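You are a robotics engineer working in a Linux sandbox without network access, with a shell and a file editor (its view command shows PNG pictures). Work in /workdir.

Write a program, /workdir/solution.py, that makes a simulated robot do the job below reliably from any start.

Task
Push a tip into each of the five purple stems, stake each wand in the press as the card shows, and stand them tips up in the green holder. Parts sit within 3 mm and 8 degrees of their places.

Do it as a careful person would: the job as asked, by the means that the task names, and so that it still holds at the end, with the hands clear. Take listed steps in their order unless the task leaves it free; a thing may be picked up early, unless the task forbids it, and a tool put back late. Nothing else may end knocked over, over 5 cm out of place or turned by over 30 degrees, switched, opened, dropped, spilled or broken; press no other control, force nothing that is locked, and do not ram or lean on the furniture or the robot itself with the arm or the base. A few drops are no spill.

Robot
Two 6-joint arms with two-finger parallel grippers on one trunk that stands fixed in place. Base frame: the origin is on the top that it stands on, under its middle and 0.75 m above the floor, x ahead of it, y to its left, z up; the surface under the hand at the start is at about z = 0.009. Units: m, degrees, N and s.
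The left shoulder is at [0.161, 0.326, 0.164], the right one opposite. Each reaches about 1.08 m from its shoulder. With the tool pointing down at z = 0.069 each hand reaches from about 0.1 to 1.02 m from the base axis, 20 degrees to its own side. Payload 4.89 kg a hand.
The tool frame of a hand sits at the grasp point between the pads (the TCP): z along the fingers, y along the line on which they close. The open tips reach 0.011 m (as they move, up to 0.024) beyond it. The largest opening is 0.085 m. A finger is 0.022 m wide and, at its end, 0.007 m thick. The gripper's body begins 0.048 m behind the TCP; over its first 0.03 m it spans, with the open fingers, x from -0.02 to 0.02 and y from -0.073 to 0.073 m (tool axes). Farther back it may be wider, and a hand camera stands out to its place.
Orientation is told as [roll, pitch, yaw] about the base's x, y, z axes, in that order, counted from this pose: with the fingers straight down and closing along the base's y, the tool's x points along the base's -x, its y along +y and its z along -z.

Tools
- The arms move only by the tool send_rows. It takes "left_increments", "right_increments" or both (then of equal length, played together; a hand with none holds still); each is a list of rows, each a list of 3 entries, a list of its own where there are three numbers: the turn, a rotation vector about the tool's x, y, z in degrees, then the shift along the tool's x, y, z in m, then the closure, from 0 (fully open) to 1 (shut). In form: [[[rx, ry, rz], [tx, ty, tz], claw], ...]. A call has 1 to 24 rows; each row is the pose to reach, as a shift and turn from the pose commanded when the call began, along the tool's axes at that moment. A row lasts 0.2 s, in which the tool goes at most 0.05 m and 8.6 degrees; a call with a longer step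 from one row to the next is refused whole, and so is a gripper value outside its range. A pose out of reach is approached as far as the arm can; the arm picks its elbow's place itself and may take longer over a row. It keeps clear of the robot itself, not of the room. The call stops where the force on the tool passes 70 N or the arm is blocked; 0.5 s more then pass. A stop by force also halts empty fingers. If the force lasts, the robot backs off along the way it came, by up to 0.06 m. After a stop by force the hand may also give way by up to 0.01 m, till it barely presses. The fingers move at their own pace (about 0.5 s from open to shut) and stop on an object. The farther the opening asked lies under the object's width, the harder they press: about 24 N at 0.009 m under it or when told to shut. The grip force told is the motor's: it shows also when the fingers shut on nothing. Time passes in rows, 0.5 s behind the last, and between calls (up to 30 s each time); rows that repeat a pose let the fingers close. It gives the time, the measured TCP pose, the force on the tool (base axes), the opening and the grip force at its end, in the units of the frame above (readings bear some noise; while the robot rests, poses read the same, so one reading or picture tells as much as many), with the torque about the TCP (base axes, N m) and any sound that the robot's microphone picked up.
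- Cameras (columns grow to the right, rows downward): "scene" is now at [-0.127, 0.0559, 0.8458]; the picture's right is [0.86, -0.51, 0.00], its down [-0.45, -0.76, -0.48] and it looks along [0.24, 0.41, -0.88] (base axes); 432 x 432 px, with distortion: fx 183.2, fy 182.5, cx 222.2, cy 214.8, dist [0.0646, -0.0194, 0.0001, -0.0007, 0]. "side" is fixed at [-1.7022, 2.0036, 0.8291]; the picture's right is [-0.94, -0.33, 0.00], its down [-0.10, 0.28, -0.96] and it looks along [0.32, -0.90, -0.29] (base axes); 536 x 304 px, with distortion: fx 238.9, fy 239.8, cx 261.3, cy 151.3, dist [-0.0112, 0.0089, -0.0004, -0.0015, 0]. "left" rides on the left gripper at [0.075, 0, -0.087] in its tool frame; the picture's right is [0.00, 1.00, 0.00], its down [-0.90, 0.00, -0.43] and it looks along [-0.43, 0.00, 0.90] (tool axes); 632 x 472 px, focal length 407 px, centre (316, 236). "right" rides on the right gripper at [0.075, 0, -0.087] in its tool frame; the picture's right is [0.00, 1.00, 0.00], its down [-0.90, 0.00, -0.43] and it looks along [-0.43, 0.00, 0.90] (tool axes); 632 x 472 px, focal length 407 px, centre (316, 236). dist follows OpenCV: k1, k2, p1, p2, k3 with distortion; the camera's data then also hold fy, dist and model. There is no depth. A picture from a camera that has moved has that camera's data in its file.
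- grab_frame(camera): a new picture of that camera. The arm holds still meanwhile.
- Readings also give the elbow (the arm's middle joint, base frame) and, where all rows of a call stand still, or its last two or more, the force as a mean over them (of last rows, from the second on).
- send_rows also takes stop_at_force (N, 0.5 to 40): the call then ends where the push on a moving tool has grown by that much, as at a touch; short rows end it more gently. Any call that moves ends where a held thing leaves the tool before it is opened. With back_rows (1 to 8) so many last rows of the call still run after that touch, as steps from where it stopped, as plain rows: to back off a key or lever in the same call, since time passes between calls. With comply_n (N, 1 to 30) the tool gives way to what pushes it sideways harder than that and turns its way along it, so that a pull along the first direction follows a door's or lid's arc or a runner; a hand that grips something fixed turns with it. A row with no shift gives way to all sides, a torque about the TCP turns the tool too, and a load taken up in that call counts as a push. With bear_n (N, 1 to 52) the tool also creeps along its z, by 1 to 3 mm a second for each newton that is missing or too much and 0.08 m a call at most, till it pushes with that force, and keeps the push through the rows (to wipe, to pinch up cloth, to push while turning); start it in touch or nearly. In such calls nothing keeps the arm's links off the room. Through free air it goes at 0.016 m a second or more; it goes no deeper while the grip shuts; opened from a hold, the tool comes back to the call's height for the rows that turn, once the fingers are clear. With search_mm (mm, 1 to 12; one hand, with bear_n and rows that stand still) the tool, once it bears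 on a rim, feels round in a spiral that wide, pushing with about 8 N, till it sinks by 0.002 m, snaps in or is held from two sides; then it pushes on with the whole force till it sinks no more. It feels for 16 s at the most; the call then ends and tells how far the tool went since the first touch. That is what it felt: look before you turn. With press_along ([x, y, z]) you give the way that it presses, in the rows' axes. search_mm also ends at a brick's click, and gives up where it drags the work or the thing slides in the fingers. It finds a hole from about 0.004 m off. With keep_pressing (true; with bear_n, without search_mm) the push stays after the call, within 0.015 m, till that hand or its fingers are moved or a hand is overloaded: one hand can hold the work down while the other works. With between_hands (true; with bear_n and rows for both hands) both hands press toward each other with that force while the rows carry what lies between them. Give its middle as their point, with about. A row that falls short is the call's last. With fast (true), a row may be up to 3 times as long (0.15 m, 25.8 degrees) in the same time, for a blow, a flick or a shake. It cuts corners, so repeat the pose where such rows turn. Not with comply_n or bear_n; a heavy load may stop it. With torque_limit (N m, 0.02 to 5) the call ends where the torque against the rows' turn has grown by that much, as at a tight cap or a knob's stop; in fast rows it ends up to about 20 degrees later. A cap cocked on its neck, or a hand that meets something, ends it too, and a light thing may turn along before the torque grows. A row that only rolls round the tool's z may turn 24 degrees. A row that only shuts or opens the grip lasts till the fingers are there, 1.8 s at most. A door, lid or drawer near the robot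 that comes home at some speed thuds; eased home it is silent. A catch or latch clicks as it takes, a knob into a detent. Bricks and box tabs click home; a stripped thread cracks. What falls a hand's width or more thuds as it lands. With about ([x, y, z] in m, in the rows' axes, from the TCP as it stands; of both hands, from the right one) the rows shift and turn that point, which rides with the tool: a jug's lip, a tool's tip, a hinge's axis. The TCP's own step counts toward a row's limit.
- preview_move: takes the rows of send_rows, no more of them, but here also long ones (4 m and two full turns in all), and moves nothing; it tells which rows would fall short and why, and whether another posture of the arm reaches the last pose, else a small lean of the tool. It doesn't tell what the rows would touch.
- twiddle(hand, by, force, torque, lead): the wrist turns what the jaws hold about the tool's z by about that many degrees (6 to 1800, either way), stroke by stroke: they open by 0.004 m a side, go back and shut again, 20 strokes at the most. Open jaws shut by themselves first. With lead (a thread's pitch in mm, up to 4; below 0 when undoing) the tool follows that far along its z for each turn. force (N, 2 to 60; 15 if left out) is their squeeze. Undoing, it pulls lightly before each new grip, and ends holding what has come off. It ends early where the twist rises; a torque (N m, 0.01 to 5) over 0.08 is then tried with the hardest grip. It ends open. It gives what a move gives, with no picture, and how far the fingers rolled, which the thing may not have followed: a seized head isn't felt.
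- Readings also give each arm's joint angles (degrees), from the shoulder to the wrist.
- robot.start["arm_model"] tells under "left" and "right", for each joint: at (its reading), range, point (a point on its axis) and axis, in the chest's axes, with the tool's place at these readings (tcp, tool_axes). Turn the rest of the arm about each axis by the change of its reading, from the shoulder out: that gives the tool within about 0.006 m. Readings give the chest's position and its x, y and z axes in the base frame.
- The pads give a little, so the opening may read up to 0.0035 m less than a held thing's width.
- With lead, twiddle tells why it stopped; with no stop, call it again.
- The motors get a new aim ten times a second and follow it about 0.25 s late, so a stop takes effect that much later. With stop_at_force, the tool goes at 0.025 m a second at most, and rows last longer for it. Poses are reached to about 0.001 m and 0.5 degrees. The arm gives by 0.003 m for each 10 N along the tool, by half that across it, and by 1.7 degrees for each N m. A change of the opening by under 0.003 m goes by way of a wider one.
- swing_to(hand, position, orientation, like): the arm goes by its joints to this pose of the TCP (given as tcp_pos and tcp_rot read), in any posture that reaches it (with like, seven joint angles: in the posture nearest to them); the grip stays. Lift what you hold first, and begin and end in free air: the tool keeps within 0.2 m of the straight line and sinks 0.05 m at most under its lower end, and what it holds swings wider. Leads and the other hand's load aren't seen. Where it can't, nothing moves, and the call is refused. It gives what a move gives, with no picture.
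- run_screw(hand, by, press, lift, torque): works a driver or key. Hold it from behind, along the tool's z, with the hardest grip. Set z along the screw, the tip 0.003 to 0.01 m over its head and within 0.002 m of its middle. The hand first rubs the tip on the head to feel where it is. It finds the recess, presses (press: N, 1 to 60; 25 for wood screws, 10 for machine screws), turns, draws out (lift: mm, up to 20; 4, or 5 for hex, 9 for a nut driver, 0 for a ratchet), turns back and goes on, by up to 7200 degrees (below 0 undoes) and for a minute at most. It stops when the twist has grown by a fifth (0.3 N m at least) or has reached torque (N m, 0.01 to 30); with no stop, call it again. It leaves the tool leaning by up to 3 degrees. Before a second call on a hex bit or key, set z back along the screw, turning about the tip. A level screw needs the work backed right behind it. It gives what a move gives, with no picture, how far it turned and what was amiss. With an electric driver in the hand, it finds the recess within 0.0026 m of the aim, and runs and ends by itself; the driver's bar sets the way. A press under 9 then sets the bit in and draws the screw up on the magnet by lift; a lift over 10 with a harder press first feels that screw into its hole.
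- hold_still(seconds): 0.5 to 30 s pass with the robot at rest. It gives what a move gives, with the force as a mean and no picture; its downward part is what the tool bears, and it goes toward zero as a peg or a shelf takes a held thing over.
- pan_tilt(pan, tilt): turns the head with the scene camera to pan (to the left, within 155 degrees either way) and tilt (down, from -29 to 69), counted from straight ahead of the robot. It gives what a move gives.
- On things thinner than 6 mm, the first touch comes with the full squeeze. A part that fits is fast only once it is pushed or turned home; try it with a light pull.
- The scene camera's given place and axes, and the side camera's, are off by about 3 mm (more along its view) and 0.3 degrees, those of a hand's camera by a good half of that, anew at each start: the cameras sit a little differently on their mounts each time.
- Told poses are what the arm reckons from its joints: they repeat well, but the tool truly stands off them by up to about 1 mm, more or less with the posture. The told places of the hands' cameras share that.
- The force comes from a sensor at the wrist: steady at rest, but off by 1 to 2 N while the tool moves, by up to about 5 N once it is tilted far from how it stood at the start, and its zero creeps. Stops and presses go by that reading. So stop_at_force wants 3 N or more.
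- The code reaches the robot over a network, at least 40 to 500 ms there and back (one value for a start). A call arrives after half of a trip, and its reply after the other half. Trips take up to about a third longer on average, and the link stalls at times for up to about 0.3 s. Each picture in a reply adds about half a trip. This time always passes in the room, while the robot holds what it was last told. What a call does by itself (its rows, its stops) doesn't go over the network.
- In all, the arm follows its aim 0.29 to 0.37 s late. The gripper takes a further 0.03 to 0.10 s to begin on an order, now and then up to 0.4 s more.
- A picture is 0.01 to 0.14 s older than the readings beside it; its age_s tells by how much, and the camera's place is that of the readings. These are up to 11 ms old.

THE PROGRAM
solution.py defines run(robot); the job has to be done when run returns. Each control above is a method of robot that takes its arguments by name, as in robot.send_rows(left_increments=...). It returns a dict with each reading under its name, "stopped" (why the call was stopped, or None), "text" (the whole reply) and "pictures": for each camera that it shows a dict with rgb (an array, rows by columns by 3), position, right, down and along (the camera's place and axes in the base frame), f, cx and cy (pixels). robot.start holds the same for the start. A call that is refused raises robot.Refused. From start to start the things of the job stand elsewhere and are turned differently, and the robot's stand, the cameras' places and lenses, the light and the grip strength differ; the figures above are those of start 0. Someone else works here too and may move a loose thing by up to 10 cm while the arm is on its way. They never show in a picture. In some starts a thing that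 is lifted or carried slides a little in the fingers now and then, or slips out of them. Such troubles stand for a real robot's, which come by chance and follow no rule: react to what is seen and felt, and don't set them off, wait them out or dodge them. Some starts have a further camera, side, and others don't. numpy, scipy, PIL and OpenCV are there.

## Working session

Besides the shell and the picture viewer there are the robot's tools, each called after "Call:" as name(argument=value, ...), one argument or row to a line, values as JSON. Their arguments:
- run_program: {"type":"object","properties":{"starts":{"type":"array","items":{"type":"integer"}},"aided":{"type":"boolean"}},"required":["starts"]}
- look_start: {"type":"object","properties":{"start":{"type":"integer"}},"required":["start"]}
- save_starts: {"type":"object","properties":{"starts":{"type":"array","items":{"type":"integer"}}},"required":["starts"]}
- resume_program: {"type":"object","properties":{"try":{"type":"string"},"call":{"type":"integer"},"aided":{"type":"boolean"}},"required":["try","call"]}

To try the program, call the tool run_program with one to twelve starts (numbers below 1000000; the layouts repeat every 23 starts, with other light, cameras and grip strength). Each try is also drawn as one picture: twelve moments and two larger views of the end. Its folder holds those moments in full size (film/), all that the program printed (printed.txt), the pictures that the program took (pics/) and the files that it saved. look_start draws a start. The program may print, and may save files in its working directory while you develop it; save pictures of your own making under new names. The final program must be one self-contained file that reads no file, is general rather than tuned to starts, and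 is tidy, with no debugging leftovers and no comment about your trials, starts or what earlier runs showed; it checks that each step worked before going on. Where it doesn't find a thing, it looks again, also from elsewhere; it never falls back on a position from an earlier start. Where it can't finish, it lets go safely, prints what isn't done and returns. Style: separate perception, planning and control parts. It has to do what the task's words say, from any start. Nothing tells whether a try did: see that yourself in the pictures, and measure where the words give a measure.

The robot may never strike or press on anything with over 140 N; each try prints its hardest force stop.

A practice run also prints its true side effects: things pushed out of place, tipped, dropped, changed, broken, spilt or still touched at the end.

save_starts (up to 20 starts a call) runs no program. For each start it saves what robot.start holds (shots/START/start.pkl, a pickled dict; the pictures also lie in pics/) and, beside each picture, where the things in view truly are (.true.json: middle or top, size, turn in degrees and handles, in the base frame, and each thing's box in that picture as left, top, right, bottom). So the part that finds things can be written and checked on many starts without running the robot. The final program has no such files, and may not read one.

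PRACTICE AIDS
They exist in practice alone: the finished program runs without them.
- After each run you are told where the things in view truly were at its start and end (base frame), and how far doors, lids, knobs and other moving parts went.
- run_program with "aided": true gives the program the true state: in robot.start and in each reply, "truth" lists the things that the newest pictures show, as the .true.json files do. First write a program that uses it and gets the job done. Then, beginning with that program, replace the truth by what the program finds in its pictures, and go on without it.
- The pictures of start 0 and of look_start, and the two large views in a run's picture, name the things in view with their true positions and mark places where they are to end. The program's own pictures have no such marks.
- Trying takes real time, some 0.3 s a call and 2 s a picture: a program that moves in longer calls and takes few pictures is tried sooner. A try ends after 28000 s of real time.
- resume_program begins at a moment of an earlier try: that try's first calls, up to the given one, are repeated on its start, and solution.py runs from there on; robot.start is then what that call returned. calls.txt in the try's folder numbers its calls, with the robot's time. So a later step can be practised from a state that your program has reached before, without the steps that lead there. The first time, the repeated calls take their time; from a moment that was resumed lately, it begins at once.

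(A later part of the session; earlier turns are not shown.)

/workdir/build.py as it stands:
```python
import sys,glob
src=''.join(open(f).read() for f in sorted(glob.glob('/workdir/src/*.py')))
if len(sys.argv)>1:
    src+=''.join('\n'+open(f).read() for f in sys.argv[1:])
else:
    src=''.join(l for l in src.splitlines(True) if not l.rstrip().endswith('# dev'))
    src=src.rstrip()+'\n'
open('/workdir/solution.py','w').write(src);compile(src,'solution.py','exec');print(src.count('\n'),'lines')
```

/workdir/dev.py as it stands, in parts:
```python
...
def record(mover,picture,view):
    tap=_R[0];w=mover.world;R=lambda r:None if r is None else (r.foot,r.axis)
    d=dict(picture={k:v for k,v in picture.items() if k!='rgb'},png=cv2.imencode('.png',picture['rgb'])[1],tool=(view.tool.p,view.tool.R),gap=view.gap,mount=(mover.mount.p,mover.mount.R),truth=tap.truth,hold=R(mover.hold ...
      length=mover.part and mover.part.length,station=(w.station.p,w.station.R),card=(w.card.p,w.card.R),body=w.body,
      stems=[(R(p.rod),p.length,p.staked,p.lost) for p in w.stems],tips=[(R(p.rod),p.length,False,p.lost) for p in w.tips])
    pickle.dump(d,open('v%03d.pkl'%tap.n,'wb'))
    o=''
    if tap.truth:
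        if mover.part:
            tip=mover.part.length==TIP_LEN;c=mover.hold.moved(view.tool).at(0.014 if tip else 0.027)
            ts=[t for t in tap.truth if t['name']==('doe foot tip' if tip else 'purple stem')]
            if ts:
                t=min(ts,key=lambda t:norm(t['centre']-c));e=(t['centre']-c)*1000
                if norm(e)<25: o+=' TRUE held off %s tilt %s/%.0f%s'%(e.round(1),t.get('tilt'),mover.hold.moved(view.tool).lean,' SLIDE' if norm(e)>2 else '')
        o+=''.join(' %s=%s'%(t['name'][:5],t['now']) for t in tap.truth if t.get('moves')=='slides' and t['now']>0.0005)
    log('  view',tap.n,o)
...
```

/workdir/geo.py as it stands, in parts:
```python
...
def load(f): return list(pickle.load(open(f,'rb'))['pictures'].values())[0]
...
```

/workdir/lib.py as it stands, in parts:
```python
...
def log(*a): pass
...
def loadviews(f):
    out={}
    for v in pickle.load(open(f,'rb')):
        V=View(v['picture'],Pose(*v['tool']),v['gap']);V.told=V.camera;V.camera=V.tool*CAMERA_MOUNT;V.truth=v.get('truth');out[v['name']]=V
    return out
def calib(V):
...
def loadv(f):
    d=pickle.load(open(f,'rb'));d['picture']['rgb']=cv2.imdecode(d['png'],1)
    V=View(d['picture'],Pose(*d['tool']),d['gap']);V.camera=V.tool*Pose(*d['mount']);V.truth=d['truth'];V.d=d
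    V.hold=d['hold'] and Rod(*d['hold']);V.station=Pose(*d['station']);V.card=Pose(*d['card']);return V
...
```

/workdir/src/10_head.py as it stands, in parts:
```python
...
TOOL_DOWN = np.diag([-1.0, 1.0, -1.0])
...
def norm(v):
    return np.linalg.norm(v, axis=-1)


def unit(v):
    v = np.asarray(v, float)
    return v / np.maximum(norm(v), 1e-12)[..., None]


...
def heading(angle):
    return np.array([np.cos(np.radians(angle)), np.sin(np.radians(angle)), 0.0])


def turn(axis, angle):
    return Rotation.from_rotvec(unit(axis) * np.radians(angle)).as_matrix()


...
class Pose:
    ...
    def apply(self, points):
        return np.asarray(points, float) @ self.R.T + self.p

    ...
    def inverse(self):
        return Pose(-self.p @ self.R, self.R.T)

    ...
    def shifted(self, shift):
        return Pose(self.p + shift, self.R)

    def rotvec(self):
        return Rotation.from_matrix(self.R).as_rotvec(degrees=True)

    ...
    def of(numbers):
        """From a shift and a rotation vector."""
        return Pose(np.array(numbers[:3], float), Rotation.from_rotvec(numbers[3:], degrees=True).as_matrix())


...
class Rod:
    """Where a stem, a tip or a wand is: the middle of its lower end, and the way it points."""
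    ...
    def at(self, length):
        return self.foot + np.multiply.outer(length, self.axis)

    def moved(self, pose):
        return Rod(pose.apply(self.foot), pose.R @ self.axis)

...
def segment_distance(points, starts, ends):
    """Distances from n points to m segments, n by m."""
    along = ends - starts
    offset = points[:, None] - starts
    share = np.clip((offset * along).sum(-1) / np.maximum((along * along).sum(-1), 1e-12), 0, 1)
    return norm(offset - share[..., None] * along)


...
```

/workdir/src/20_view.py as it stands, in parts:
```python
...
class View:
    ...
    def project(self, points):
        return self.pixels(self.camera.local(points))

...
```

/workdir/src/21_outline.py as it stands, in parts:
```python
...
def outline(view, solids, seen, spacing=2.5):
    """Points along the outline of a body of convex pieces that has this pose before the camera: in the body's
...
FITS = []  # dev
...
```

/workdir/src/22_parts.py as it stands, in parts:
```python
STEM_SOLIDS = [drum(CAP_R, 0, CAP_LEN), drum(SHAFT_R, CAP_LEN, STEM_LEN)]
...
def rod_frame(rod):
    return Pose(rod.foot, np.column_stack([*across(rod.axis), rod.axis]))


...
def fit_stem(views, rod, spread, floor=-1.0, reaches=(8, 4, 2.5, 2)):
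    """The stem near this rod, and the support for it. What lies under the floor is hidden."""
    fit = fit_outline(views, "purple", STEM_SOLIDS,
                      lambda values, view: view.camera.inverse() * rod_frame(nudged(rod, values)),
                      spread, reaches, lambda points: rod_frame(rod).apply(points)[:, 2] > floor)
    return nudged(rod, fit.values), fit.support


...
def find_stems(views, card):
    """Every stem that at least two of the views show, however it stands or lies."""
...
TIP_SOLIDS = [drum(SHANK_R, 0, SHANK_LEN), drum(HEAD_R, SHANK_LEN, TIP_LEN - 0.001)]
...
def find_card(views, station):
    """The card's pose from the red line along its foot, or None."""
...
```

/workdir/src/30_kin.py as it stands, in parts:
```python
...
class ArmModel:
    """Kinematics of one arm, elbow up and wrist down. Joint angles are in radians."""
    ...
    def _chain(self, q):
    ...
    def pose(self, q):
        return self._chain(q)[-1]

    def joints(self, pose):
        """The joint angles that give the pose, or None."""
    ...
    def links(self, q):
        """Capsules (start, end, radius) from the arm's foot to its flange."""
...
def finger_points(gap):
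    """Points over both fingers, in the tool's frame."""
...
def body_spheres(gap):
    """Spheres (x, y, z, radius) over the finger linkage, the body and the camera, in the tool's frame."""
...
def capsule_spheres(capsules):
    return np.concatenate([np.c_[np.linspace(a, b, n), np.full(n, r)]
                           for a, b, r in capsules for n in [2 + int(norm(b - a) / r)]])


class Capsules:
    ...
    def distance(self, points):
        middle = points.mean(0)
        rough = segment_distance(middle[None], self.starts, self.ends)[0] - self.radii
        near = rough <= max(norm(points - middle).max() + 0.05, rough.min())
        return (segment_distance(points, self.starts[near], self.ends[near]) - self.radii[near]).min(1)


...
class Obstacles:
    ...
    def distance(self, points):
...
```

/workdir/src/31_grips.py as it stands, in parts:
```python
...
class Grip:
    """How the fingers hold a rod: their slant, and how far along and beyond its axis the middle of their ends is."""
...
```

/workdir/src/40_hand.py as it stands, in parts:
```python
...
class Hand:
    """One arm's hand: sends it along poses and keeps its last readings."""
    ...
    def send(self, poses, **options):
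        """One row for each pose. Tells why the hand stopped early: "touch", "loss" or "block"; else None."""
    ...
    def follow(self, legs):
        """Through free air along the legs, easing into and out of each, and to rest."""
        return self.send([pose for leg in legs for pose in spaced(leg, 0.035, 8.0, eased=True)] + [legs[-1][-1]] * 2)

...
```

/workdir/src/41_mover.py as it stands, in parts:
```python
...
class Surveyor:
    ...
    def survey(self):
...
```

```bash
cd /workdir && sed -e 's/np.float64//g' -e 's/Grip(slant=\([-0-9]*\).*cost=[^ ]*)/s\1/' runs/013_start0/log.txt | grep -v 'view [0-9]* $' | head -95 | cut -c1-130
```

```text
  38.6 calibrated [ 2.498e-01  7.554e-01 -2.000e-04] 0.94 [ 1.13 -1.02  2.  ]
  38.6 calibrated [ 2.499e-01  7.551e-01 -2.000e-04] 0.94 [ 0.92 -1.4   2.13]
  38.6    tip [0.2259 0.8251 0.0138] [ 0. -0.  1.] 0.33
  38.6    tip [0.2679 0.8251 0.0138] [-0. -0.  1.] 0.52
  38.6    tip [0.3099 0.8251 0.0138] [-0.  0.  1.] 0.52
  38.6    tip [0.3519 0.8251 0.0138] [-0.  0.  1.] 0.57
  38.6    tip [0.394  0.8251 0.0138] [-0.001  0.     1.   ] 0.58
  38.6    stem? [3.301e-01 8.790e-01 1.000e-04] [-0.  0.  1.] 0.85 [1. 1. 1. 1. 1.]
  38.6    stem? [0.3431 0.7826 0.    ] [-0.    0.01  1.  ] 0.73 [0.9 1.  1.  1.  0.8]
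  38.6    stem? [ 0.2057  0.7268 -0.    ] [0.01 0.01 1.  ] 0.67 [1.  0.8 0.8 0.9 0.7]
  38.6    stem? [3.730e-01 8.914e-01 6.000e-04] [ 0.   -0.01  1.  ] 0.85 [0.6 0.1 1.  1.  1. ]
  38.6    stem? [0.1578 0.8186 0.0092] [-1.   -0.04 -0.01] 0.98 [0. 0. 1. 1. 1.]
  38.6 pick [0.158 0.819 0.009] [-1.   -0.04 -0.01] s45 -> [0.226 0.755 0.012] 0.73
  50.4    refit [-1.9  -0.25 -0.  ] 0.82 1.0
  54.7    gap 0.0053 [-0.15 -0.12 -0.26]
  63.2   view 28  TRUE held off [-0.5 -0.2 -2. ] tilt 0/0 SLIDE
  63.2    held [0.02 0.08 0.01] 0.0 0.5
  63.2    slid [-3.1   0.02  9.13] 2.1 0.76
  63.2    shift yellow [-0.21  0.3   0.  ] 1.0
  65.8    line [-0.17  0.12 -0.61]
  68.6    down True [ 0.07 -0.02  1.11] [-1.4  1.8  3. ]
  71.7    refit [-1.29 -0.14  0.  ] 0.38 1.0
  71.7 PRINT Setback: a stem isn't where it should be.
  85.6    stem? [0.2336 0.756  0.0235] [-0.96 -0.08  0.26] 0.93 [1. 1.]
  85.6    stem? [ 3.434e-01  7.828e-01 -5.000e-04] [-0.01  0.01  1.  ] 0.76 [1. 1.]
  85.6    stem? [0.2037 0.7257 0.0114] [0.19 0.22 0.96] 0.4 [0.7 0.8]
  85.6 pick [0.234 0.756 0.023] [-0.96 -0.08  0.26] s-35 -> [0.226 0.755 0.012] 0.68
  92.9    refit [ 0.18 -0.38 -0.  ] 0.99 1.0
  97.3    gap 0.0056 [ 0.46  0.17 -0.28]
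 104.3   view 49  TRUE held off [-0.3 -0.8 -0.4] tilt 0/0
 104.3    held [0.06 0.11 0.07] 0.1 0.66
 104.3    slid [-0.35  0.1   1.14] 0.3 0.69
 104.3    shift yellow [ 0.    0.05 -0.  ] 0.94
 107.0    line [-0.54 -0.02 -0.35]
 108.8    line [ 0.26 -0.32  0.75]
 110.7    line [ 0.16 -0.02 -0.15]
 113.3    down False [-0.16  0.32  0.25] [-0.8  1.3  1.9]
 116.4    refit [-0.04  0.4  -0.  ] 0.6 1.0
 116.4 pick [ 0.343  0.783 -0.001] [-0.01  0.01  1.  ] s0 -> [0.268 0.755 0.012] 0.06
 119.7    refit [-0.23  0.16  0.  ] 0.51 1.0
 124.0    gap 0.0056 [-0.14  0.39  0.12]
 128.3   view 64  TRUE held off [ 0.5 -0.3  0.3] tilt 0/0
 128.3    held [-0.04 -0.04 -0.02] 0.1 0.51
 128.3    slid [-4.81 -0.03  8.23] 24.7 0.66
 128.3    shift yellow [ 0.13  0.17 -0.  ] 0.95
 131.9    line [-0.58 -0.02 -0.02]
 133.8    line [ 0.42 -0.32 -0.02]
 135.6    line [0.52 0.08 0.38]
 137.5    line [-0.68  0.38 -0.22]
 140.1    down False [ 0.38 -0.68 -0.38] [ 0.4 -0.6 -1.1]
 143.2    refit [1.55 0.38 0.  ] 0.54 1.0
 143.2 pick [ 0.206  0.727 -0.   ] [0.01 0.01 1.  ] s0 -> [0.31  0.755 0.012] 0.08
 147.3    refit [0.1  0.38 0.  ] 0.68 0.67
 151.6    gap 0.0056 [ 0.58 -0.06 -0.33]
 157.6   view 80  TRUE held off [ 0.  -0.5 -0.4] tilt 0/0
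 157.6    held [0.11 0.02 0.04] 0.1 0.49
 157.6    slid [-4.84  0.1   9.42] 24.9 0.67
 157.6    shift yellow [ 0.4  -0.16 -0.  ] 0.77
 161.2    line [ 0.1  -0.03  0.21]
 163.9    down False [-0.1   0.03  0.09] [ 0.9 -1.2 -0.2]
 167.0    refit [ 1.09 -1.06  0.  ] 0.63 1.0
 167.0 pick [0.373 0.891 0.001] [ 0.   -0.01  1.  ] s0 -> [0.352 0.755 0.012] 0.08
 170.3    refit [ 0.44 -0.34 -0.  ] 0.92 1.0
 174.7    gap 0.0056 [ 0.1   0.32 -0.31]
 180.0   view 93  TRUE held off [ 0.3 -0.  -0.2] tilt 1/0
 180.0    held [0.1  0.02 0.05] 0.0 0.49
 180.0    slid [-0.43  0.03  1.69] 0.1 0.61
 180.0    shift yellow [ 0.28 -0.16 -0.  ] 0.72
 182.4    line [ 0.55 -0.31  0.82]
 184.3    line [-0.55  0.59 -0.28]
 186.1    line [-0.05 -0.51 -0.08]
 187.9    line [ 0.05 -0.21  0.32]
 190.6    down False [-0.15  0.01  0.59] [0.1 0.2 0.6]
 193.7    refit [ 0.23 -0.39 -0.  ] 0.73 1.0
 193.7 pick [0.33  0.879 0.   ] [-0.  0.  1.] s0 -> [0.394 0.755 0.012] 0.05
 196.9    refit [ 0.28 -0.29 -0.  ] 0.78 1.0
 201.2    gap 0.0056 [ 0.03 -0.17 -0.12]
 206.6   view 109  TRUE held off [ 0.1 -0.2 -0.1] tilt 0/0
 206.6    held [-0.05  0.12 -0.02] 0.1 0.5
 206.6    slid [-3.99  0.14  6.87] 18.0 0.7
 206.6    shift yellow [-1.28 -0.18 -0.  ] 0.64
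 210.0    line [ 0.46 -0.06  0.3 ]
 211.9    line [ 0.46 -0.06  0.2 ]
 213.7    line [-0.84  0.24  0.6 ]
 215.6    line [-0.24 -0.46 -0.4 ]
 218.4    down False [0.15 0.41 0.5 ] [ 1.7 -0.5  1.6]
 221.5    refit [-0.07  0.33  0.  ] 0.92 1.0
 221.5 pick [0.226 0.825 0.014] [ 0. -0.  1.] s0 -> [0.226 0.756 0.059] 0.06
 225.7    see tip [ 0.18 -0.2  -0.  ] 0.0
 229.9    gap 0.0056 [ 0.15  0.09 -0.42]
 234.3   view 126  TRUE held off [-0.1  0.2  0.5] tilt 0/0
 234.3    refit [ 0.28 -0.25 -0.  ] 0.68 0.79
 236.3    line [-0.24 -0.01  0.4 ]
 236.3   view 128  TRUE held off [-0.4 -0.3 -0.4] tilt 0/0
 238.6    push False [ 0.24 -0.19  3.3 ] [0.1 0.1 2.2] 
```

```bash
cd /workdir && cat > lg.sh <<'E'
sed -e 's/np.float64//g' -e 's/Grip(slant=\([-0-9]*\).*cost=[^ ]*)/s\1/' -e 's/  */ /g' $1/log.txt | grep -v 'view [0-9]* $' | cut -c1-130
E
sed -i 's/^_LOG=/np.set_printoptions(suppress=True)\n_LOG=/' dev.py; sh lg.sh runs/013_start0 | sed -n '96,112p'; sh lg.sh runs/013_start0 | tail -32 | head -14
cat > ov.py <<'E'
from lib import *
def crop(V,P,size=(120,160),sc=3,rods=(),solids=None,fit=None):
    c=V.project(np.array(P));im=cv2.getRectSubPix(V.rgb[:,:,::-1].copy(),size,tuple(c))
    im=cv2.resize(im,None,fx=sc,fy=sc,interpolation=cv2.INTER_CUBIC)
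    to=lambda p:tuple(np.round((p-c+(np.array(size)-1)/2+0.5)*sc-0.5).astype(int).tolist())
    for r in rods:
        for p in outline(V,solids or STEM_SOLIDS,V.camera.inverse()*rod_frame(r))[1]: cv2.circle(im,to(p),1,(0,255,0),-1)
    if fit:
        for p,t in zip(fit[0][0][2],fit[2]):
            if t>0: cv2.circle(im,to(p),1,(0,0,255),-1)
    return im[::-1,::-1]
E
python3 - <<'E'
from ov import *
ims=[]
for n in (28,49,64,93):
    V=loadv('runs/013_start0/v%03d.pkl'%n);r=V.hold.moved(V.tool)
    fit_stem([V],r,(1e-5,)*3+(0.01,)*3,reaches=(3,))
    ims.append(crop(V,r.at(0.027),(100,180),4,[r],fit=FITS[-1]))
cv2.imwrite('v/m.png',np.hstack(ims))
E
```

```text
 241.7 home True [-0.16 0.71 -0.5 ] [0.2 0. 2.9] heard: snap
 244.8 pick [0.268 0.825 0.014] [-0. -0. 1.] s0 -> [0.269 0.756 0.059] 0.06
 247.6 see tip [ 0.19 -0.17 -0. ] 0.0
 251.8 gap 0.0056 [-0.53 0.1 -1.02]
 256.2 view 140 TRUE held off [-0.2 -0.5 0.1] tilt 0/0
 256.2 refit [ 0.76 -2.24 -0. ] 0.18 0.67
 256.2 PRINT Setback: a stem isn't where it should be.
 279.4 stem? [0.3518 0.7542 0.014 ] [0. 0.06 1. ] 0.87 [1. 1.]
 279.4 stem? [0.394 0.7546 0.014 ] [-0.03 0.06 1. ] 0.73 [1. 1.]
 279.4 stem? [0.2701 0.7561 0.0167] [-0.48 -0.2 0.85] 0.88 [1. 1.]
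 279.4 stem? [0.3125 0.7526 0.0181] [-0.51 0.51 0.69] 0.95 [1. 1.]
 279.4 stem? [0.2198 0.7547 0.0151] [0.37 0.07 0.93] 0.6 [1. 0.6]
 279.4 pick [0.27 0.756 0.017] [-0.48 -0.2 0.85] s-45 -> [0.082 0.637 0.01 ] 2.59
 285.9 refit [ 0.45 -0.05 -0. ] 0.8 1.0
 290.3 gap 0.0 [-0.07 0.12 38.46]
 292.7 PRINT Setback: the fingers didn't get the part.
 304.0 stem? [0.3521 0.7542 0.0145] [0. 0.06 1. ] 0.84 [1. 1.]
 666.0 refit [-0.57 -0.5 0. ] 0.53 0.25
 666.0 PRINT Setback: a stem isn't where it should be.
 676.2 stem? [0.3078 0.748 0.0117] [-0.19 0.45 0.87] 0.12 [0.6 0.8]
 676.2 stem? [0.352 0.7545 0.0136] [-0.02 0.04 1. ] 0.72 [1. 1.]
 676.2 stem? [0.2701 0.7563 0.0167] [-0.48 -0.2 0.85] 0.91 [1. 1.]
 676.2 stem? [0.223 0.7546 0.0148] [0.21 0.09 0.97] 0.68 [1. 0.6]
 676.2 pick [0.223 0.755 0.015] [0.21 0.09 0.97] s65 -> [0.197 0.486 0.047] 0.52
 682.3 refit [-0.7 -0.79 0. ] 0.53 0.33
 686.6 gap 0.0056 [-0.36 0.57 39.09]
 689.1 PRINT Setback: the fingers didn't get the part.
 699.1 stem? [0.3123 0.7533 0.0175] [-0.45 0.43 0.78] 0.63 [1. 0.7]
 699.1 stem? [0.2591 0.7513 0.0179] [0.25 0.17 0.95] 0.32 [1. 0.9]
 699.1 stem? [0.3522 0.7545 0.0139] [-0.03 0.05 1. ] 0.76 [1. 1.]
 699.1 stem? [0.2231 0.7539 0.0137] [0.19 0.08 0.98] 0.75 [1. 0.6]
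```

View /workdir/v/m.png

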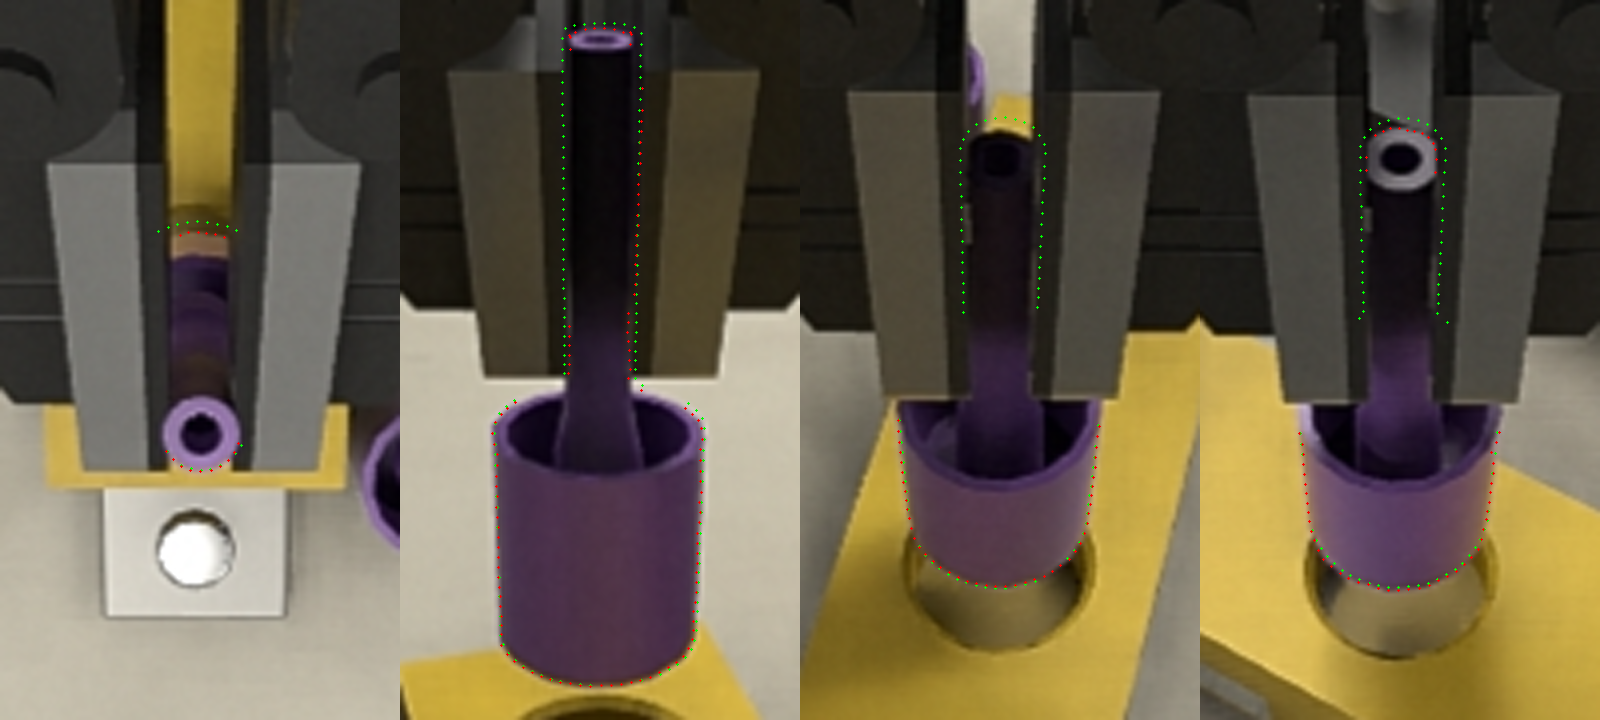

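```bash
cd /workdir && sed -n '138,152p' runs/013_start0/calls.txt | cut -c1-170; ls runs/013_start0/v1[0-4]* | xargs -n1 basename | tr '\n' ' '; python3 - <<'E'
from ov import *
import os
ims=[]
fs=sorted(glob.glob('runs/013_start0/v*.pkl'));ns=[int(f[-7:-4]) for f in fs]
k=ns.index(126)
V=loadv(fs[k-1]);r=Rod(*V.d['tips'][0][0]);ims.append(crop(V,r.at(0.02),(100,150),3,[r],TIP_SOLIDS))
V=loadv(fs[k+2]);r=Rod(*V.d['tips'][0][0]);ims.append(crop(V,r.at(0.02),(100,150),3,[r],TIP_SOLIDS))
for n in (126,128,140):
    V=loadv(fs[ns.index(n)]);r=V.hold.moved(V.tool);ims.append(crop(V,r.at(-0.005),(100,150),3,[r],TIP_SOLIDS))
k=ns.index(28);V=loadv(fs[k-1]);r=Rod(*V.d['stems'][4][0]);ims.append(crop(V,r.at(0.02),(100,150),3,[r]))
print([t for t in V.truth if t['name']=='purple stem' and t['centre'][0]<0.17], r.at(0.027))
cv2.imwrite('v/m.png',np.hstack(ims))
E
```

```text
138 253.7 s send_rows
139 256.2 s send_rows
140 256.3 s grab_frame
141 257.6 s send_rows
142 261.5 s send_rows
143 264.6 s send_rows
144 265.6 s send_rows
145 266.6 s send_rows
146 268.7 s send_rows
147 270.9 s send_rows
148 272.4 s send_rows
149 275.8 s send_rows
150 275.9 s grab_frame
151 279.4 s send_rows
152 279.4 s grab_frame
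v101.pkl v103.pkl v109.pkl v117.pkl v120.pkl v126.pkl v128.pkl v134.pkl v140.pkl [{'name': 'purple stem', 'centre': [0.131, 0.817, 0.009], 'size': [0.018, 0.018, 0.054], 'yaw': 93.0, 'tilt': 90, 'foot_top_z': [-0.003, 0.02]}] [0.1309 0.8174 0.009 ]
```

View /workdir/v/m.png

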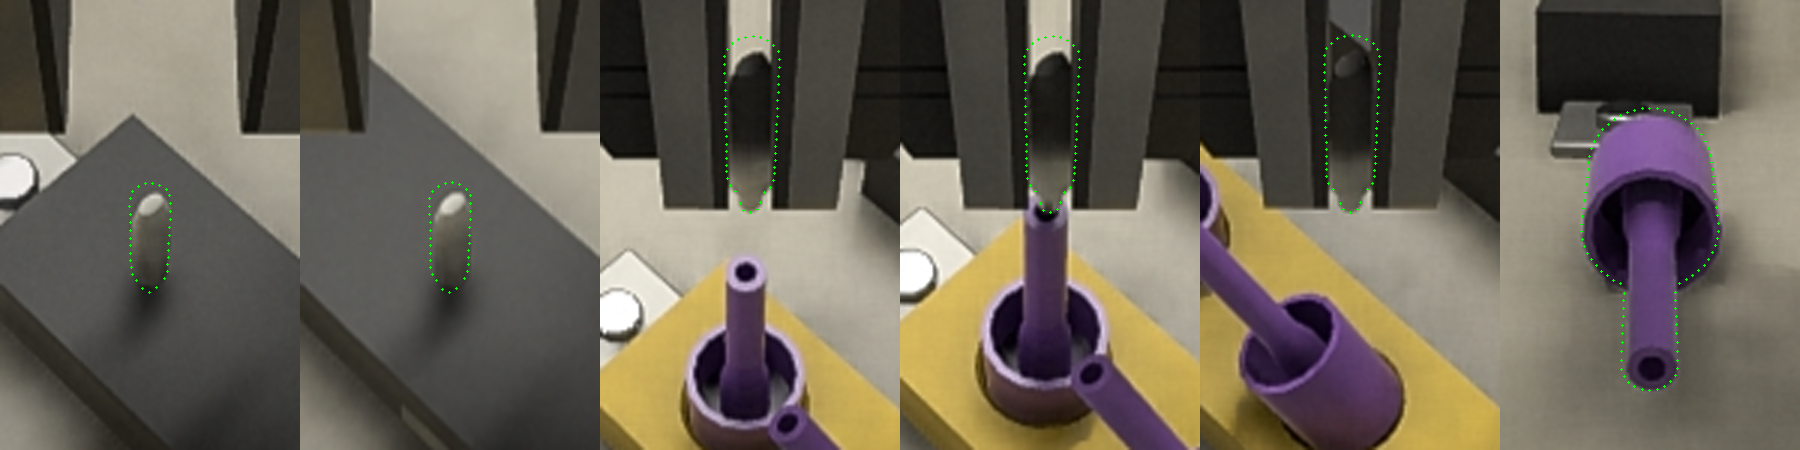

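```bash
cd /workdir && cat > x.py <<'E'
def log(*a): print(*a)
def run(robot):
    h=Hand(robot,'left');h.closure=1.0
    print(h.pose.p)
    for n in (24,6):
        r=h.send([h.aim.shifted(-0.002*(k+1)*Z) for k in range(n)],stop_at_force=4)
        print(r,h.reply['stopped'],h.pose.p,h.aim.p,h.force,[l for l in h.reply['text'].split('\n') if not l.startswith(('left','right','chest','head'))])
E
python3 build.py x.py
python3 - <<'E'
from lib import *
import lib
out={k:[] for k in ('capside','foot','rim','shaftside','top')}
for s in (0,2,4):
    V=loadviews('runs/012_start%d/survey.pkl'%s)
    m,rack=calib(V);vs=[V[k] for k in 'abcde'];c=find_card(vs,rack*Pose(-0.285*Y,np.eye(3)))
    rows=[];A=[];b=[]
    st=find_stems(vs,c)
    for i,r in enumerate(st):
        fit_stem(vs,r,(0.001,)*3+(1,)*3,reaches=(3,3))
        ma,mi,tr,_=FITS[-1]
        F=rod_frame(r)
        def res(x):
            o=[]
            for v,p,e,n,f in ma:
                rad=norm(p[:,:2]);cap=rad>0.006
                q=p.copy();q[:,:2]*=np.where(cap,1+x[5]/9,1+x[6]/3)[:,None]
                q[:,2]*=np.where(cap,1+x[7]/21,1+x[8]/54)
                q=Pose.of(np.r_[x[:3]/1000,x[3:5],0]).apply(q)
                o.append(((v.project(F.apply(q))-e)*n).sum(1))
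            return np.concatenate(o)*tr
        from scipy.optimize import least_squares
        x=least_squares(res,np.zeros(9),loss='cauchy',f_scale=0.5).x
        print(s,round(r.lean),(x[5:]+[9,3,21,54]).round(2),(F.apply(x[:3]/1000)[2]*1000).round(2))
E
```

```text
1705 lines
0 0 [ 8.96  2.64 20.93 53.39] 0.72
0 1 [ 9.25  2.74 20.37 53.03] 0.84
0 1 [ 9.1   2.59 19.88 52.51] 1.43
0 1 [ 9.07  2.65 20.34 52.82] 1.25
0 90 [ 8.81  2.5  20.49 53.01] 8.54
2 90 [ 8.79  2.56 20.61 53.14] 8.54
2 1 [ 9.07  2.62 19.81 52.46] 1.5
2 1 [ 9.22  2.48  5.29 38.11] 15.91
2 90 [ 8.68  2.6  20.57 52.71] 9.12
2 91 [ 8.79  2.53 20.07 52.57] 8.86
4 1 [ 9.14  2.74 18.92 51.46] 2.79
4 0 [ 9.13  2.61 20.24 53.13] 0.93
4 1 [ 9.12  2.53 19.47 52.32] 1.91
4 0 [ 9.04  2.66 20.35 52.85] 1.37
4 2 [ 9.09  2.46 19.69 52.12] 1.49
```

Call:
resume_program(
  try="013_start0",
  call=142,
)

```text
start 0: the program ran to its end; ended at 266 s after 2 calls; force stops 0; side effects: batch wand/cap is still touched; picture: runs/014_start0/film.png
truly, at the start (base frame, m): purple stem middle [0.343, 0.783, 0.027], turned -85.0 degrees; staking card middle [0.591, 0.681, 0.12], turned -86.0 degrees; batch press air lever middle [0.486, 0.27, 0.044], turned to 0.0 degrees (shut 90.0, open 0.0); second light switch rocker middle [0.686, 0.736, 0.443], turned to 7.0 degrees (shut -7.0, open 7.0); light switch rocker middle [0.686, 0.764, 0.443], turned to 7.0 degrees (shut -7.0, open 7.0)
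truly, at the end (base frame, m): purple stem middle [0.257, 0.75, 0.04], turned -66.0 degrees; sample set leaflet middle [0.249, 0.659, -0.207], turned -90.0 degrees
truly, parts that move: batch press air lever turns from 90 (shut) to 0 (open) degrees: 0 at the start, 0 to 0 on the way, 0 at the end; second light switch rocker turns from -7 (shut) to 7 (open) degrees: 7 at the start, 7 to 7 on the way, 7 at the end; light switch rocker turns from -7 (shut) to 7 (open) degrees: 7 at the start, 7 to 7 on the way, 7 at the end
[0.0901 0.6504 0.0672]
None None [0.0896 0.6506 0.0463] [0.0901 0.6504 0.0192] [0.4 0.  0.7] ['clock: 264.6']
None None [0.0896 0.6506 0.0463] [0.0901 0.6504 0.0072] [ 0.3 -0.1  0.5] ['clock: 265.6']
```

```bash
cd /workdir && cat > x.py <<'E'
def log(*a): print(*a)
def run(robot):
    h=Hand(robot,'left');h.closure=1.0
    print(robot.preview_move(left_increments=[[[0,0,0],[0,0,0.03],1]])['text'])
    r=h.send([h.aim.shifted(-0.002*(k+1)*Z) for k in range(24)],stop_at_force=4)
    print(h.reply['text'][:420],list(h.reply))
E
python3 build.py x.py
```

```text
1704 lines
```

Call:
resume_program(
  try="013_start0",
  call=142,
)

```text
start 0: the program ran to its end; ended at 265 s after 2 calls; force stops 0; side effects: batch wand/cap is still touched; picture: runs/015_start0/film.png
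truly, at the start (base frame, m): purple stem middle [0.343, 0.783, 0.027], turned -85.0 degrees; staking card middle [0.591, 0.681, 0.12], turned -86.0 degrees; batch press air lever middle [0.486, 0.27, 0.044], turned to 0.0 degrees (shut 90.0, open 0.0); second light switch rocker middle [0.686, 0.736, 0.443], turned to 7.0 degrees (shut -7.0, open 7.0); light switch rocker middle [0.686, 0.764, 0.443], turned to 7.0 degrees (shut -7.0, open 7.0)
truly, at the end (base frame, m): purple stem middle [0.352, 0.755, 0.038], turned -158.0 degrees; purple stem middle [0.394, 0.755, 0.038], turned -138.0 degrees; purple stem middle [0.299, 0.766, 0.037], turned 109.0 degrees; purple stem middle [0.226, 0.755, 0.038], turned 135.0 degrees; purple stem middle [0.257, 0.75, 0.04], turned -66.0 degrees; doe foot tip middle [0.226, 0.755, 0.073], turned 86.0 degrees; doe foot tip middle [0.09, 0.65, 0.022], turned 88.0 degrees; doe foot tip middle [0.31, 0.825, 0.028], turned 90.0 degrees; doe foot tip middle [0.352, 0.825, 0.028], turned 90.0 degrees; doe foot tip middle [0.394, 0.825, 0.028], turned 90.0 degrees; sample set leaflet middle [0.249, 0.659, -0.207], turned -90.0 degrees
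truly, parts that move: batch press air lever turns from 90 (shut) to 0 (open) degrees: 0 at the start, 0 to 0 on the way, 0 at the end; second light switch rocker turns from -7 (shut) to 7 (open) degrees: 7 at the start, 7 to 7 on the way, 7 at the end; light switch rocker turns from -7 (shut) to 7 (open) degrees: 7 at the start, 7 to 7 on the way, 7 at the end
left hand would fall short: row 1 (row 1: the arm would meet the robot's body; short by 0.01 m and 0.0 degrees; no clear posture reaches the last pose from here; it does with the tool turned by [-11.0, -11.0, 0.0] degrees about the base axes)
clock: 264.6
left_tcp_pos: [0.0895, 0.6506, 0.0461]
left_tcp_rot: [-0.1, -0.1, 135.1]
left_force: [0.5, -0.3, 0.7]
left_torque: [0.02, 0.06, 0.0]
left_finger_gap: 0.0056
left_grasp_force: 21.6
left_joint angles: [-118.0, -31.5, 0.0, 158.9, 127.5, 90.0, 17.1]
left_elbow: [0.1701, 0.227, 0.5259]
left hand out of reach, approached as far as the arm can: row 12 (row 12: the arm would meet the robot's body; short by 0.003 ['stopped', 'text', 'clock', 'left_tcp_pos', 'left_tcp_rot', 'left_force', 'left_torque', 'left_finger_gap', 'left_grasp_force', 'left_joint angles', 'left_elbow', 'left hand out of reach, approached as far as the arm can', 'right_tcp_pos', 'right_tcp_rot', 'right_force', 'right_torque', 'right_finger_gap', 'right_grasp_force', 'right_joint angles', 'right_elbow', "left joints allow a turn about the tool's z of", 'chest position', 'chest axes', 'head pan, tilt', 'pictures']
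```

```bash
cd /workdir
cat > x.py <<'E'
import pickle
def log(*a): print(*a)
def run(robot):
    h=Hand(robot,'left');st=robot.start
    r=Hand(robot,'right');up=Pose(np.r_[r.aim.p[:2],0.4],r.aim.R);r.follow([[r.aim,up],[up,Pose(np.array([0.38,-0.52,0.4]),up.R)]])
    A=ArmModel(st['arm_model']['left'],np.array(st['chest position']));rng=np.random.default_rng(0);out=[]
    q0=A.joints(h.aim)
    while len(out)<400:
        a=rng.uniform(-60,80);z=rng.uniform(0.03,0.2)
        R=turn(heading(rng.uniform(0,360)),rng.uniform(0,60))@turn(Z,rng.uniform(0,360))@TOOL_DOWN
        ps=[Pose(A.base*(1,1,0)+heading(a)*d+z*Z,R) for d in np.arange(0.55,0.07,-0.012)]
        ok=[A.joints(p) is not None for p in ps]+[False];n=ok.index(False)
        if n<19: continue
        ps=ps[n-19:n]
        if np.abs(np.diff([A.joints(p) for p in ps],axis=0)).max()>0.5: continue
        q1=A.joints(ps[0]);ps=[A.pose(q0+(q1-q0)*s/6) for s in range(1,6)]+ps
        inv=h.aim.inverse()
        try: t=robot.preview_move(left_increments=[[(inv*p).rotvec().tolist(),(inv*p).p.tolist(),0.75] for p in ps])['text']
        except robot.Refused as e: t='REF '+str(e)
        out.append(([(p.p,p.R) for p in ps],t))
    pickle.dump(out,open('prev.pkl','wb'))
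E
python3 build.py x.py
```

```text
1719 lines
```

Call:
run_program(
  starts=[0],
  aided=true,
)

```text
start 0: the program ran to its end; ended at 30 s after 402 calls; force stops 0; side effects: none; picture: runs/016_start0/film.png
truly, at the start (base frame, m): purple stem middle [0.343, 0.783, 0.027], turned -85.0 degrees; staking card middle [0.591, 0.681, 0.12], turned -86.0 degrees; batch press air lever middle [0.486, 0.27, 0.044], turned to 0.0 degrees (shut 90.0, open 0.0); second light switch rocker middle [0.686, 0.736, 0.443], turned to 7.0 degrees (shut -7.0, open 7.0); light switch rocker middle [0.686, 0.764, 0.443], turned to 7.0 degrees (shut -7.0, open 7.0)
truly, at the end (base frame, m): purple stem middle [0.343, 0.783, 0.027], turned -85.0 degrees; staking card middle [0.591, 0.681, 0.12], turned -86.0 degrees; batch press air lever middle [0.486, 0.27, 0.044], turned to 0.0 degrees (shut 90.0, open 0.0); second light switch rocker middle [0.686, 0.736, 0.443], turned to 7.0 degrees (shut -7.0, open 7.0); light switch rocker middle [0.686, 0.764, 0.443], turned to 7.0 degrees (shut -7.0, open 7.0)
truly, parts that move: batch press air lever turns from 90 (shut) to 0 (open) degrees: 0 at the start, 0 to 0 on the way, 0 at the end; second light switch rocker turns from -7 (shut) to 7 (open) degrees: 7 at the start, 7 to 7 on the way, 7 at the end; light switch rocker turns from -7 (shut) to 7 (open) degrees: 7 at the start, 7 to 7 on the way, 7 at the end
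```

```bash
cd /workdir && cat > t_self.py <<'E'
from t_plan import *
import collections
D=pickle.load(open('runs/016_start0/prev.pkl','rb'))
data=[]
for ps,t in D:
    ps=[Pose(*p) for p in ps];m=re.search(r'\(row (\d+): ([^;]*); short by ([\d.]+)',t)
    if not m: data.append((ps[5:],None));continue
    k=int(m.group(1))-1
    if k<6 or 'body' not in m.group(2): continue
    d=unit(ps[k-1].p-ps[k].p);data.append((ps[5:k-1],ps[k].shifted(d*min(float(m.group(3)),0.015))))
E
python3 - <<'E'
from t_self import *
print(collections.Counter(re.sub(r'[\d.]+','#',(re.search(r'\(row \d+: [^;]*',t) or [t[:50]])[0]) for _,t in D))
B=body_spheres(0.021);F=finger_points(0.021)
def cl(p):
    q=A.joints(p);L=A.links(q);b=p.apply(B[:,:3]);w=capsule_spheres(L[6:])
    d=np.array([Capsules([l]).distance(b)-B[:,3] for l in L[:5]]);i,j=np.unravel_index(d.argmin(),d.shape)
    e=np.array([Capsules([l]).distance(w[:,:3])-w[:,3] for l in L[:3]])
    return d.min(),i,B[j],e.min(),e.min(1).argmin(),Capsules(L[:2]).distance(p.apply(F)).min(),np.degrees(q).round()
rows=[cl(b) for ok,b in data if b];rows.sort(key=lambda r:-min(r[0],r[3],r[5]))
print(len(rows),np.percentile([min(r[0],r[3],r[5]) for r in rows],[0,10,25,50,75,90,100]))
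for r in rows[:8]+rows[8::14]: print('%.3f'%r[0],r[1],r[2],'%.3f'%r[3],r[4],'%.3f'%r[5],r[6])
E
```

```text
Counter({"(row #: the arm would meet the robot's body": 314, 'every row is in reach': 59, '(row #: joint # at its end (# is at the shoulder)': 27})
313 [-0.0042  0.0112  0.0181  0.0259  0.0327  0.0419  0.0522]
0.058 0 [ 0.013   0.0431 -0.0414  0.009 ] 0.052 2 0.060 [-46. -16. 155. 118. 115.  69.]
0.051 1 [-0.013  -0.0507 -0.0572  0.009 ] 0.104 2 0.078 [  70.  -54.  147.   97.   95. -122.]
0.049 1 [-0.008  -0.0355 -0.0257  0.009 ] 0.151 1 0.049 [  61.  -47.  138.   81.   92. -106.]
0.048 1 [ 0.082 -0.012 -0.099  0.021] 0.127 2 0.061 [ 63. -56. 143.  87.  99. -19.]
0.048 1 [ 0.008   0.0355 -0.0257  0.009 ] 0.141 2 0.054 [ 14. -49. 140.  85.  93.  90.]
0.047 1 [ 0.082  0.012 -0.099  0.021] 0.098 2 0.051 [ 75. -11. 148. 102. 109.  50.]
0.047 1 [ 0.     -0.0355 -0.0257  0.009 ] 0.149 1 0.047 [ 86. -31. 139.  81.  81. -98.]
0.047 1 [-0.013   0.0431 -0.0414  0.009 ] 0.128 2 0.062 [ 68. -54. 143.  89.  85. 109.]
0.047 1 [-0.008   0.0355 -0.0257  0.009 ] 0.136 2 0.056 [ 11. -55. 142.  86.  90. 105.]
0.044 1 [-0.013  -0.0431 -0.0414  0.009 ] 0.134 2 0.052 [ 120.  -39.  142.   86.   87. -126.]
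0.040 1 [ 0.013  -0.0507 -0.0572  0.009 ] 0.103 2 0.066 [ 81. -50. 147.  94. 101. -48.]
0.037 4 [-0.046 -0.008 -0.113  0.016] 0.053 2 0.062 [-31.  -6. 155. 116. 137. 150.]
0.035 1 [ 0.013   0.0583 -0.0729  0.009 ] 0.058 2 0.065 [-15. -40. 155. 106. 132.  90.]
0.041 1 [-0.008  -0.0355 -0.0257  0.009 ] 0.132 1 0.033 [ 100.  -22.  142.   81.  111. -124.]
0.039 1 [ 0.013  -0.0583 -0.0729  0.009 ] 0.031 2 0.102 [ 73. -40. 159. 117.  92. -74.]
0.030 1 [ 0.008  -0.0355 -0.0257  0.009 ] 0.122 1 0.037 [107. -12. 143.  83.  81. -61.]
0.033 1 [ 0.082  0.012 -0.099  0.021] 0.028 2 0.144 [-24. -36. 159. 129.  91.  21.]
0.072 1 [ 0.013  -0.0583 -0.0729  0.009 ] 0.027 2 0.136 [-13. -29. 159. 129.  90. -83.]
0.063 4 [ 0.    0.   -0.15  0.04] 0.026 2 0.168 [ 47. -38. 159. 153. 129.  63.]
0.026 1 [ 0.008   0.0355 -0.0257  0.009 ] 0.121 1 0.033 [ 15. -61. 143.  83. 101.  72.]
0.115 1 [-0.013  -0.0583 -0.0729  0.009 ] 0.025 2 0.176 [  -5.  -17.  159.  145.   76. -125.]
0.047 0 [-0.008  -0.0355 -0.0257  0.009 ] 0.146 1 0.023 [  66.  -17.  137.   71.  120. -102.]
0.126 4 [ 0.    0.   -0.15  0.04] 0.022 2 0.202 [ 23. -16. 159. 157.  74.  98.]
0.050 1 [ 0.008   0.0185 -0.0197  0.009 ] 0.166 1 0.021 [124. -17. 131.  62.  76.   2.]
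0.027 1 [ 0.008   0.0185 -0.0197  0.009 ] 0.115 1 0.018 [ 91. -51. 142.  76. 101.  10.]
0.017 1 [ 0.082  0.012 -0.099  0.021] 0.078 2 0.087 [ 70. -29. 151. 104.  96.  19.]
0.036 0 [ 0.008   0.0185 -0.0197  0.009 ] 0.128 1 0.015 [ 71. -19. 141.  73. 123.  61.]
0.014 0 [-0.013  -0.0431 -0.0414  0.009 ] 0.070 2 0.028 [  51.  -47.  153.   91.  129. -133.]
0.010 1 [ 0.082  0.012 -0.099  0.021] 0.033 2 0.109 [ 90. -44. 158. 117.  88.  31.]
0.005 1 [ 0.082  0.012 -0.099  0.021] 0.055 2 0.068 [102. -68. 155.  98.  67.  23.]
```

```bash
cd /workdir && python3 - <<'E'
from t_self import *
B=body_spheres(0.085);F=finger_points(0.085)
grp=np.where(B[:,0]>0.04,2,np.where(B[:,0]<-0.04,3,np.where(B[:,3]<0.01,0,1)))
names=['link','body','cam','plug','fing','w1','w2','fl']
def cl(p):
    q=A.joints(p);L=A.links(q);b=p.apply(B[:,:3]);C=[Capsules([l]) for l in L[:5]]
    d=np.array([c.distance(b)-B[:,3] for c in C]);M=np.full((5,8),1.0)
    for g in range(4): M[:,g]=d[:,grp==g].min(1)
    M[:,4]=[c.distance(p.apply(F)).min() for c in C]
    for k in range(3):
        w=capsule_spheres([L[5+k]]);M[:3,5+k]=[(c.distance(w[:,:3])-w[:,3]).min() for c in C[:3]]
    return M,np.degrees(q)
out=collections.defaultdict(list)
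for ok,b in data:
    if b:
        M,q=cl(b);i,j=np.unravel_index(M.argmin(),M.shape)
        if q[2]>158: out['elbow'].append(q[2]/1000)
        else: out[(int(i),names[j])].append(M.min())
for k,v in sorted(out.items(),key=str): print(k,len(v),(np.percentile(v,[0,25,50,75,90,100])*1000).round(1))
E
```

```text
elbow 72 [158.3 158.6 158.8 158.9 159.1 159.3]
(0, 'fing') 27 [ 7.2 15.8 17.7 19.7 29.  36.8]
(0, 'link') 9 [11.8 14.  15.8 21.6 35.6 36.5]
(1, 'cam') 39 [-4.2 10.8 15.2 17.5 21.2 32.7]
(1, 'fing') 72 [-0.6 12.7 19.  24.4 25.9 29.6]
(1, 'link') 87 [-1.3 14.8 21.8 24.2 25.9 48.1]
(1, 'plug') 7 [12.2 16.5 20.3 23.8 28.4 33.4]
```

```bash
cd /workdir && python3 - <<'E'
from t_self import *
from scipy.optimize import least_squares
B=np.r_[body_spheres(0.085),np.c_[finger_points(0.085)[::3],np.zeros(len(finger_points(0.085)[::3]))]]
def prep(p):
    q=A.joints(p);left,elbow,wrist,centre,_=A._chain(q);return p.apply(B[:,:3]),left,elbow,wrist,np.degrees(q)
bd=[prep(b) for ok,b in data if b];bd=[b for b in bd if b[4][2]<158]
ok=[prep(o[-1]) for o,b in data if o]
def dist(x,d):
    b,left,elbow,wrist,q=d;side=-A.shoulder_offset*left
    S=np.array([A.base*(1,1,0),A.base,A.base+x[5]*side,elbow]);E=np.array([A.base*(1,1,0)+x[6]*Z,A.base+x[4]*side,elbow+x[5]*side,wrist])
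    return (segment_distance(b,S,E)-B[:,3:]-x[:4]).min(0)
x0=np.array([0.095,0.085,0.075,0.07,1.0,1.0,0.1])
f=least_squares(lambda x:np.r_[[dist(x,d).min() for d in bd],[min(dist(x,d).min(),0) for d in ok],(x-x0)*0.01],x0,loss='soft_l1',f_scale=0.002,x_scale=x0)
print(f.x);r=np.array([dist(f.x,d) for d in bd]);print(np.percentile(r.min(1),[0,5,25,50,75,95,100]),np.bincount(r.argmin(1)))
for k in np.argsort(-r.min(1))[:8]: print(r[k],bd[k][4].round())
print(np.percentile([dist(f.x,d) for d in ok],[0,2],axis=0))
E
```

```text
Traceback (most recent call last):
  File "<stdin>", line 7, in <module>
  File "<stdin>", line 5, in prep
  File "<string>", line 661, in _chain
TypeError: 'NoneType' object is not subscriptable
```

```bash
cd /workdir && cat > t_self2.py <<'E'
from t_self import *
from scipy.optimize import least_squares
A.LOW=A.LOW-9;A.HIGH=A.HIGH+9
B=np.r_[body_spheres(0.085),np.c_[finger_points(0.085)[::3],np.zeros(len(finger_points(0.085)[::3]))]]
def prep(p):
    q=A.joints(p);left,elbow,wrist,centre,_=A._chain(q);return p.apply(B[:,:3]),left,elbow,wrist,np.degrees(q)
bd=[prep(b) for ok,b in data if b];bd=[b for b in bd if b[4][2]<158]
ok=[prep(o[-1]) for o,b in data if o and A.joints(o[-1]) is not None]
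def dist(x,d):
    b,left,elbow,wrist,q=d;side=-A.shoulder_offset*left
    S=np.array([A.base*(1,1,0),A.base,A.base+x[5]*side,elbow]);E=np.array([A.base*(1,1,0)+x[6]*Z,A.base+x[4]*side,elbow+x[5]*side,wrist])
    return (segment_distance(b,S,E)-B[:,3:]-x[:4]).min(0)
x0=np.array([0.095,0.085,0.075,0.07,1.0,1.0,0.1])
f=least_squares(lambda x:np.r_[[dist(x,d).min() for d in bd],[min(dist(x,d).min(),0) for d in ok],(x-x0)*0.01],x0,loss='soft_l1',f_scale=0.002,x_scale=x0)
print(f.x);r=np.array([dist(f.x,d) for d in bd]);print(np.percentile(r.min(1),[0,5,25,50,75,95,100]),np.bincount(r.argmin(1)))
for k in np.argsort(-r.min(1))[:8]: print(r[k],bd[k][4].round())
print(np.percentile([dist(f.x,d) for d in ok],[0,2],axis=0))
E
python3 t_self2.py
```

```text
[0.0993 0.0826 0.075  0.0334 1.0242 1.     0.0633]
[-0.0213 -0.0142 -0.0041  0.0003  0.0042  0.0072  0.0275] [ 14 227]
[0.0905 0.0275 0.0375 0.1022] [ 63. -56. 143.  87.  99. -19.]
[0.0716 0.0139 0.0328 0.112 ] [  70.  -54.  147.   97.   95. -122.]
[0.0692 0.0121 0.0193 0.1142] [ 73. -55. 145.  88.  93.  12.]
[0.1205 0.0111 0.0196 0.1235] [ 68. -54. 143.  89.  85. 109.]
[0.0323 0.0091 0.0153 0.1068] [  7. -43. 144.  80.  99.  -3.]
[0.0983 0.0082 0.0165 0.1091] [100. -60. 143.  84.  92. -35.]
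[0.0697 0.0079 0.0171 0.1219] [119. -32. 140.  81.  86.  39.]
[0.0948 0.0077 0.0156 0.1119] [-11. -24. 137.  78.  90. -63.]
[[ 0.0037 -0.0157  0.0011 -0.    ]
 [ 0.0141 -0.0018  0.0129  0.0419]]
```

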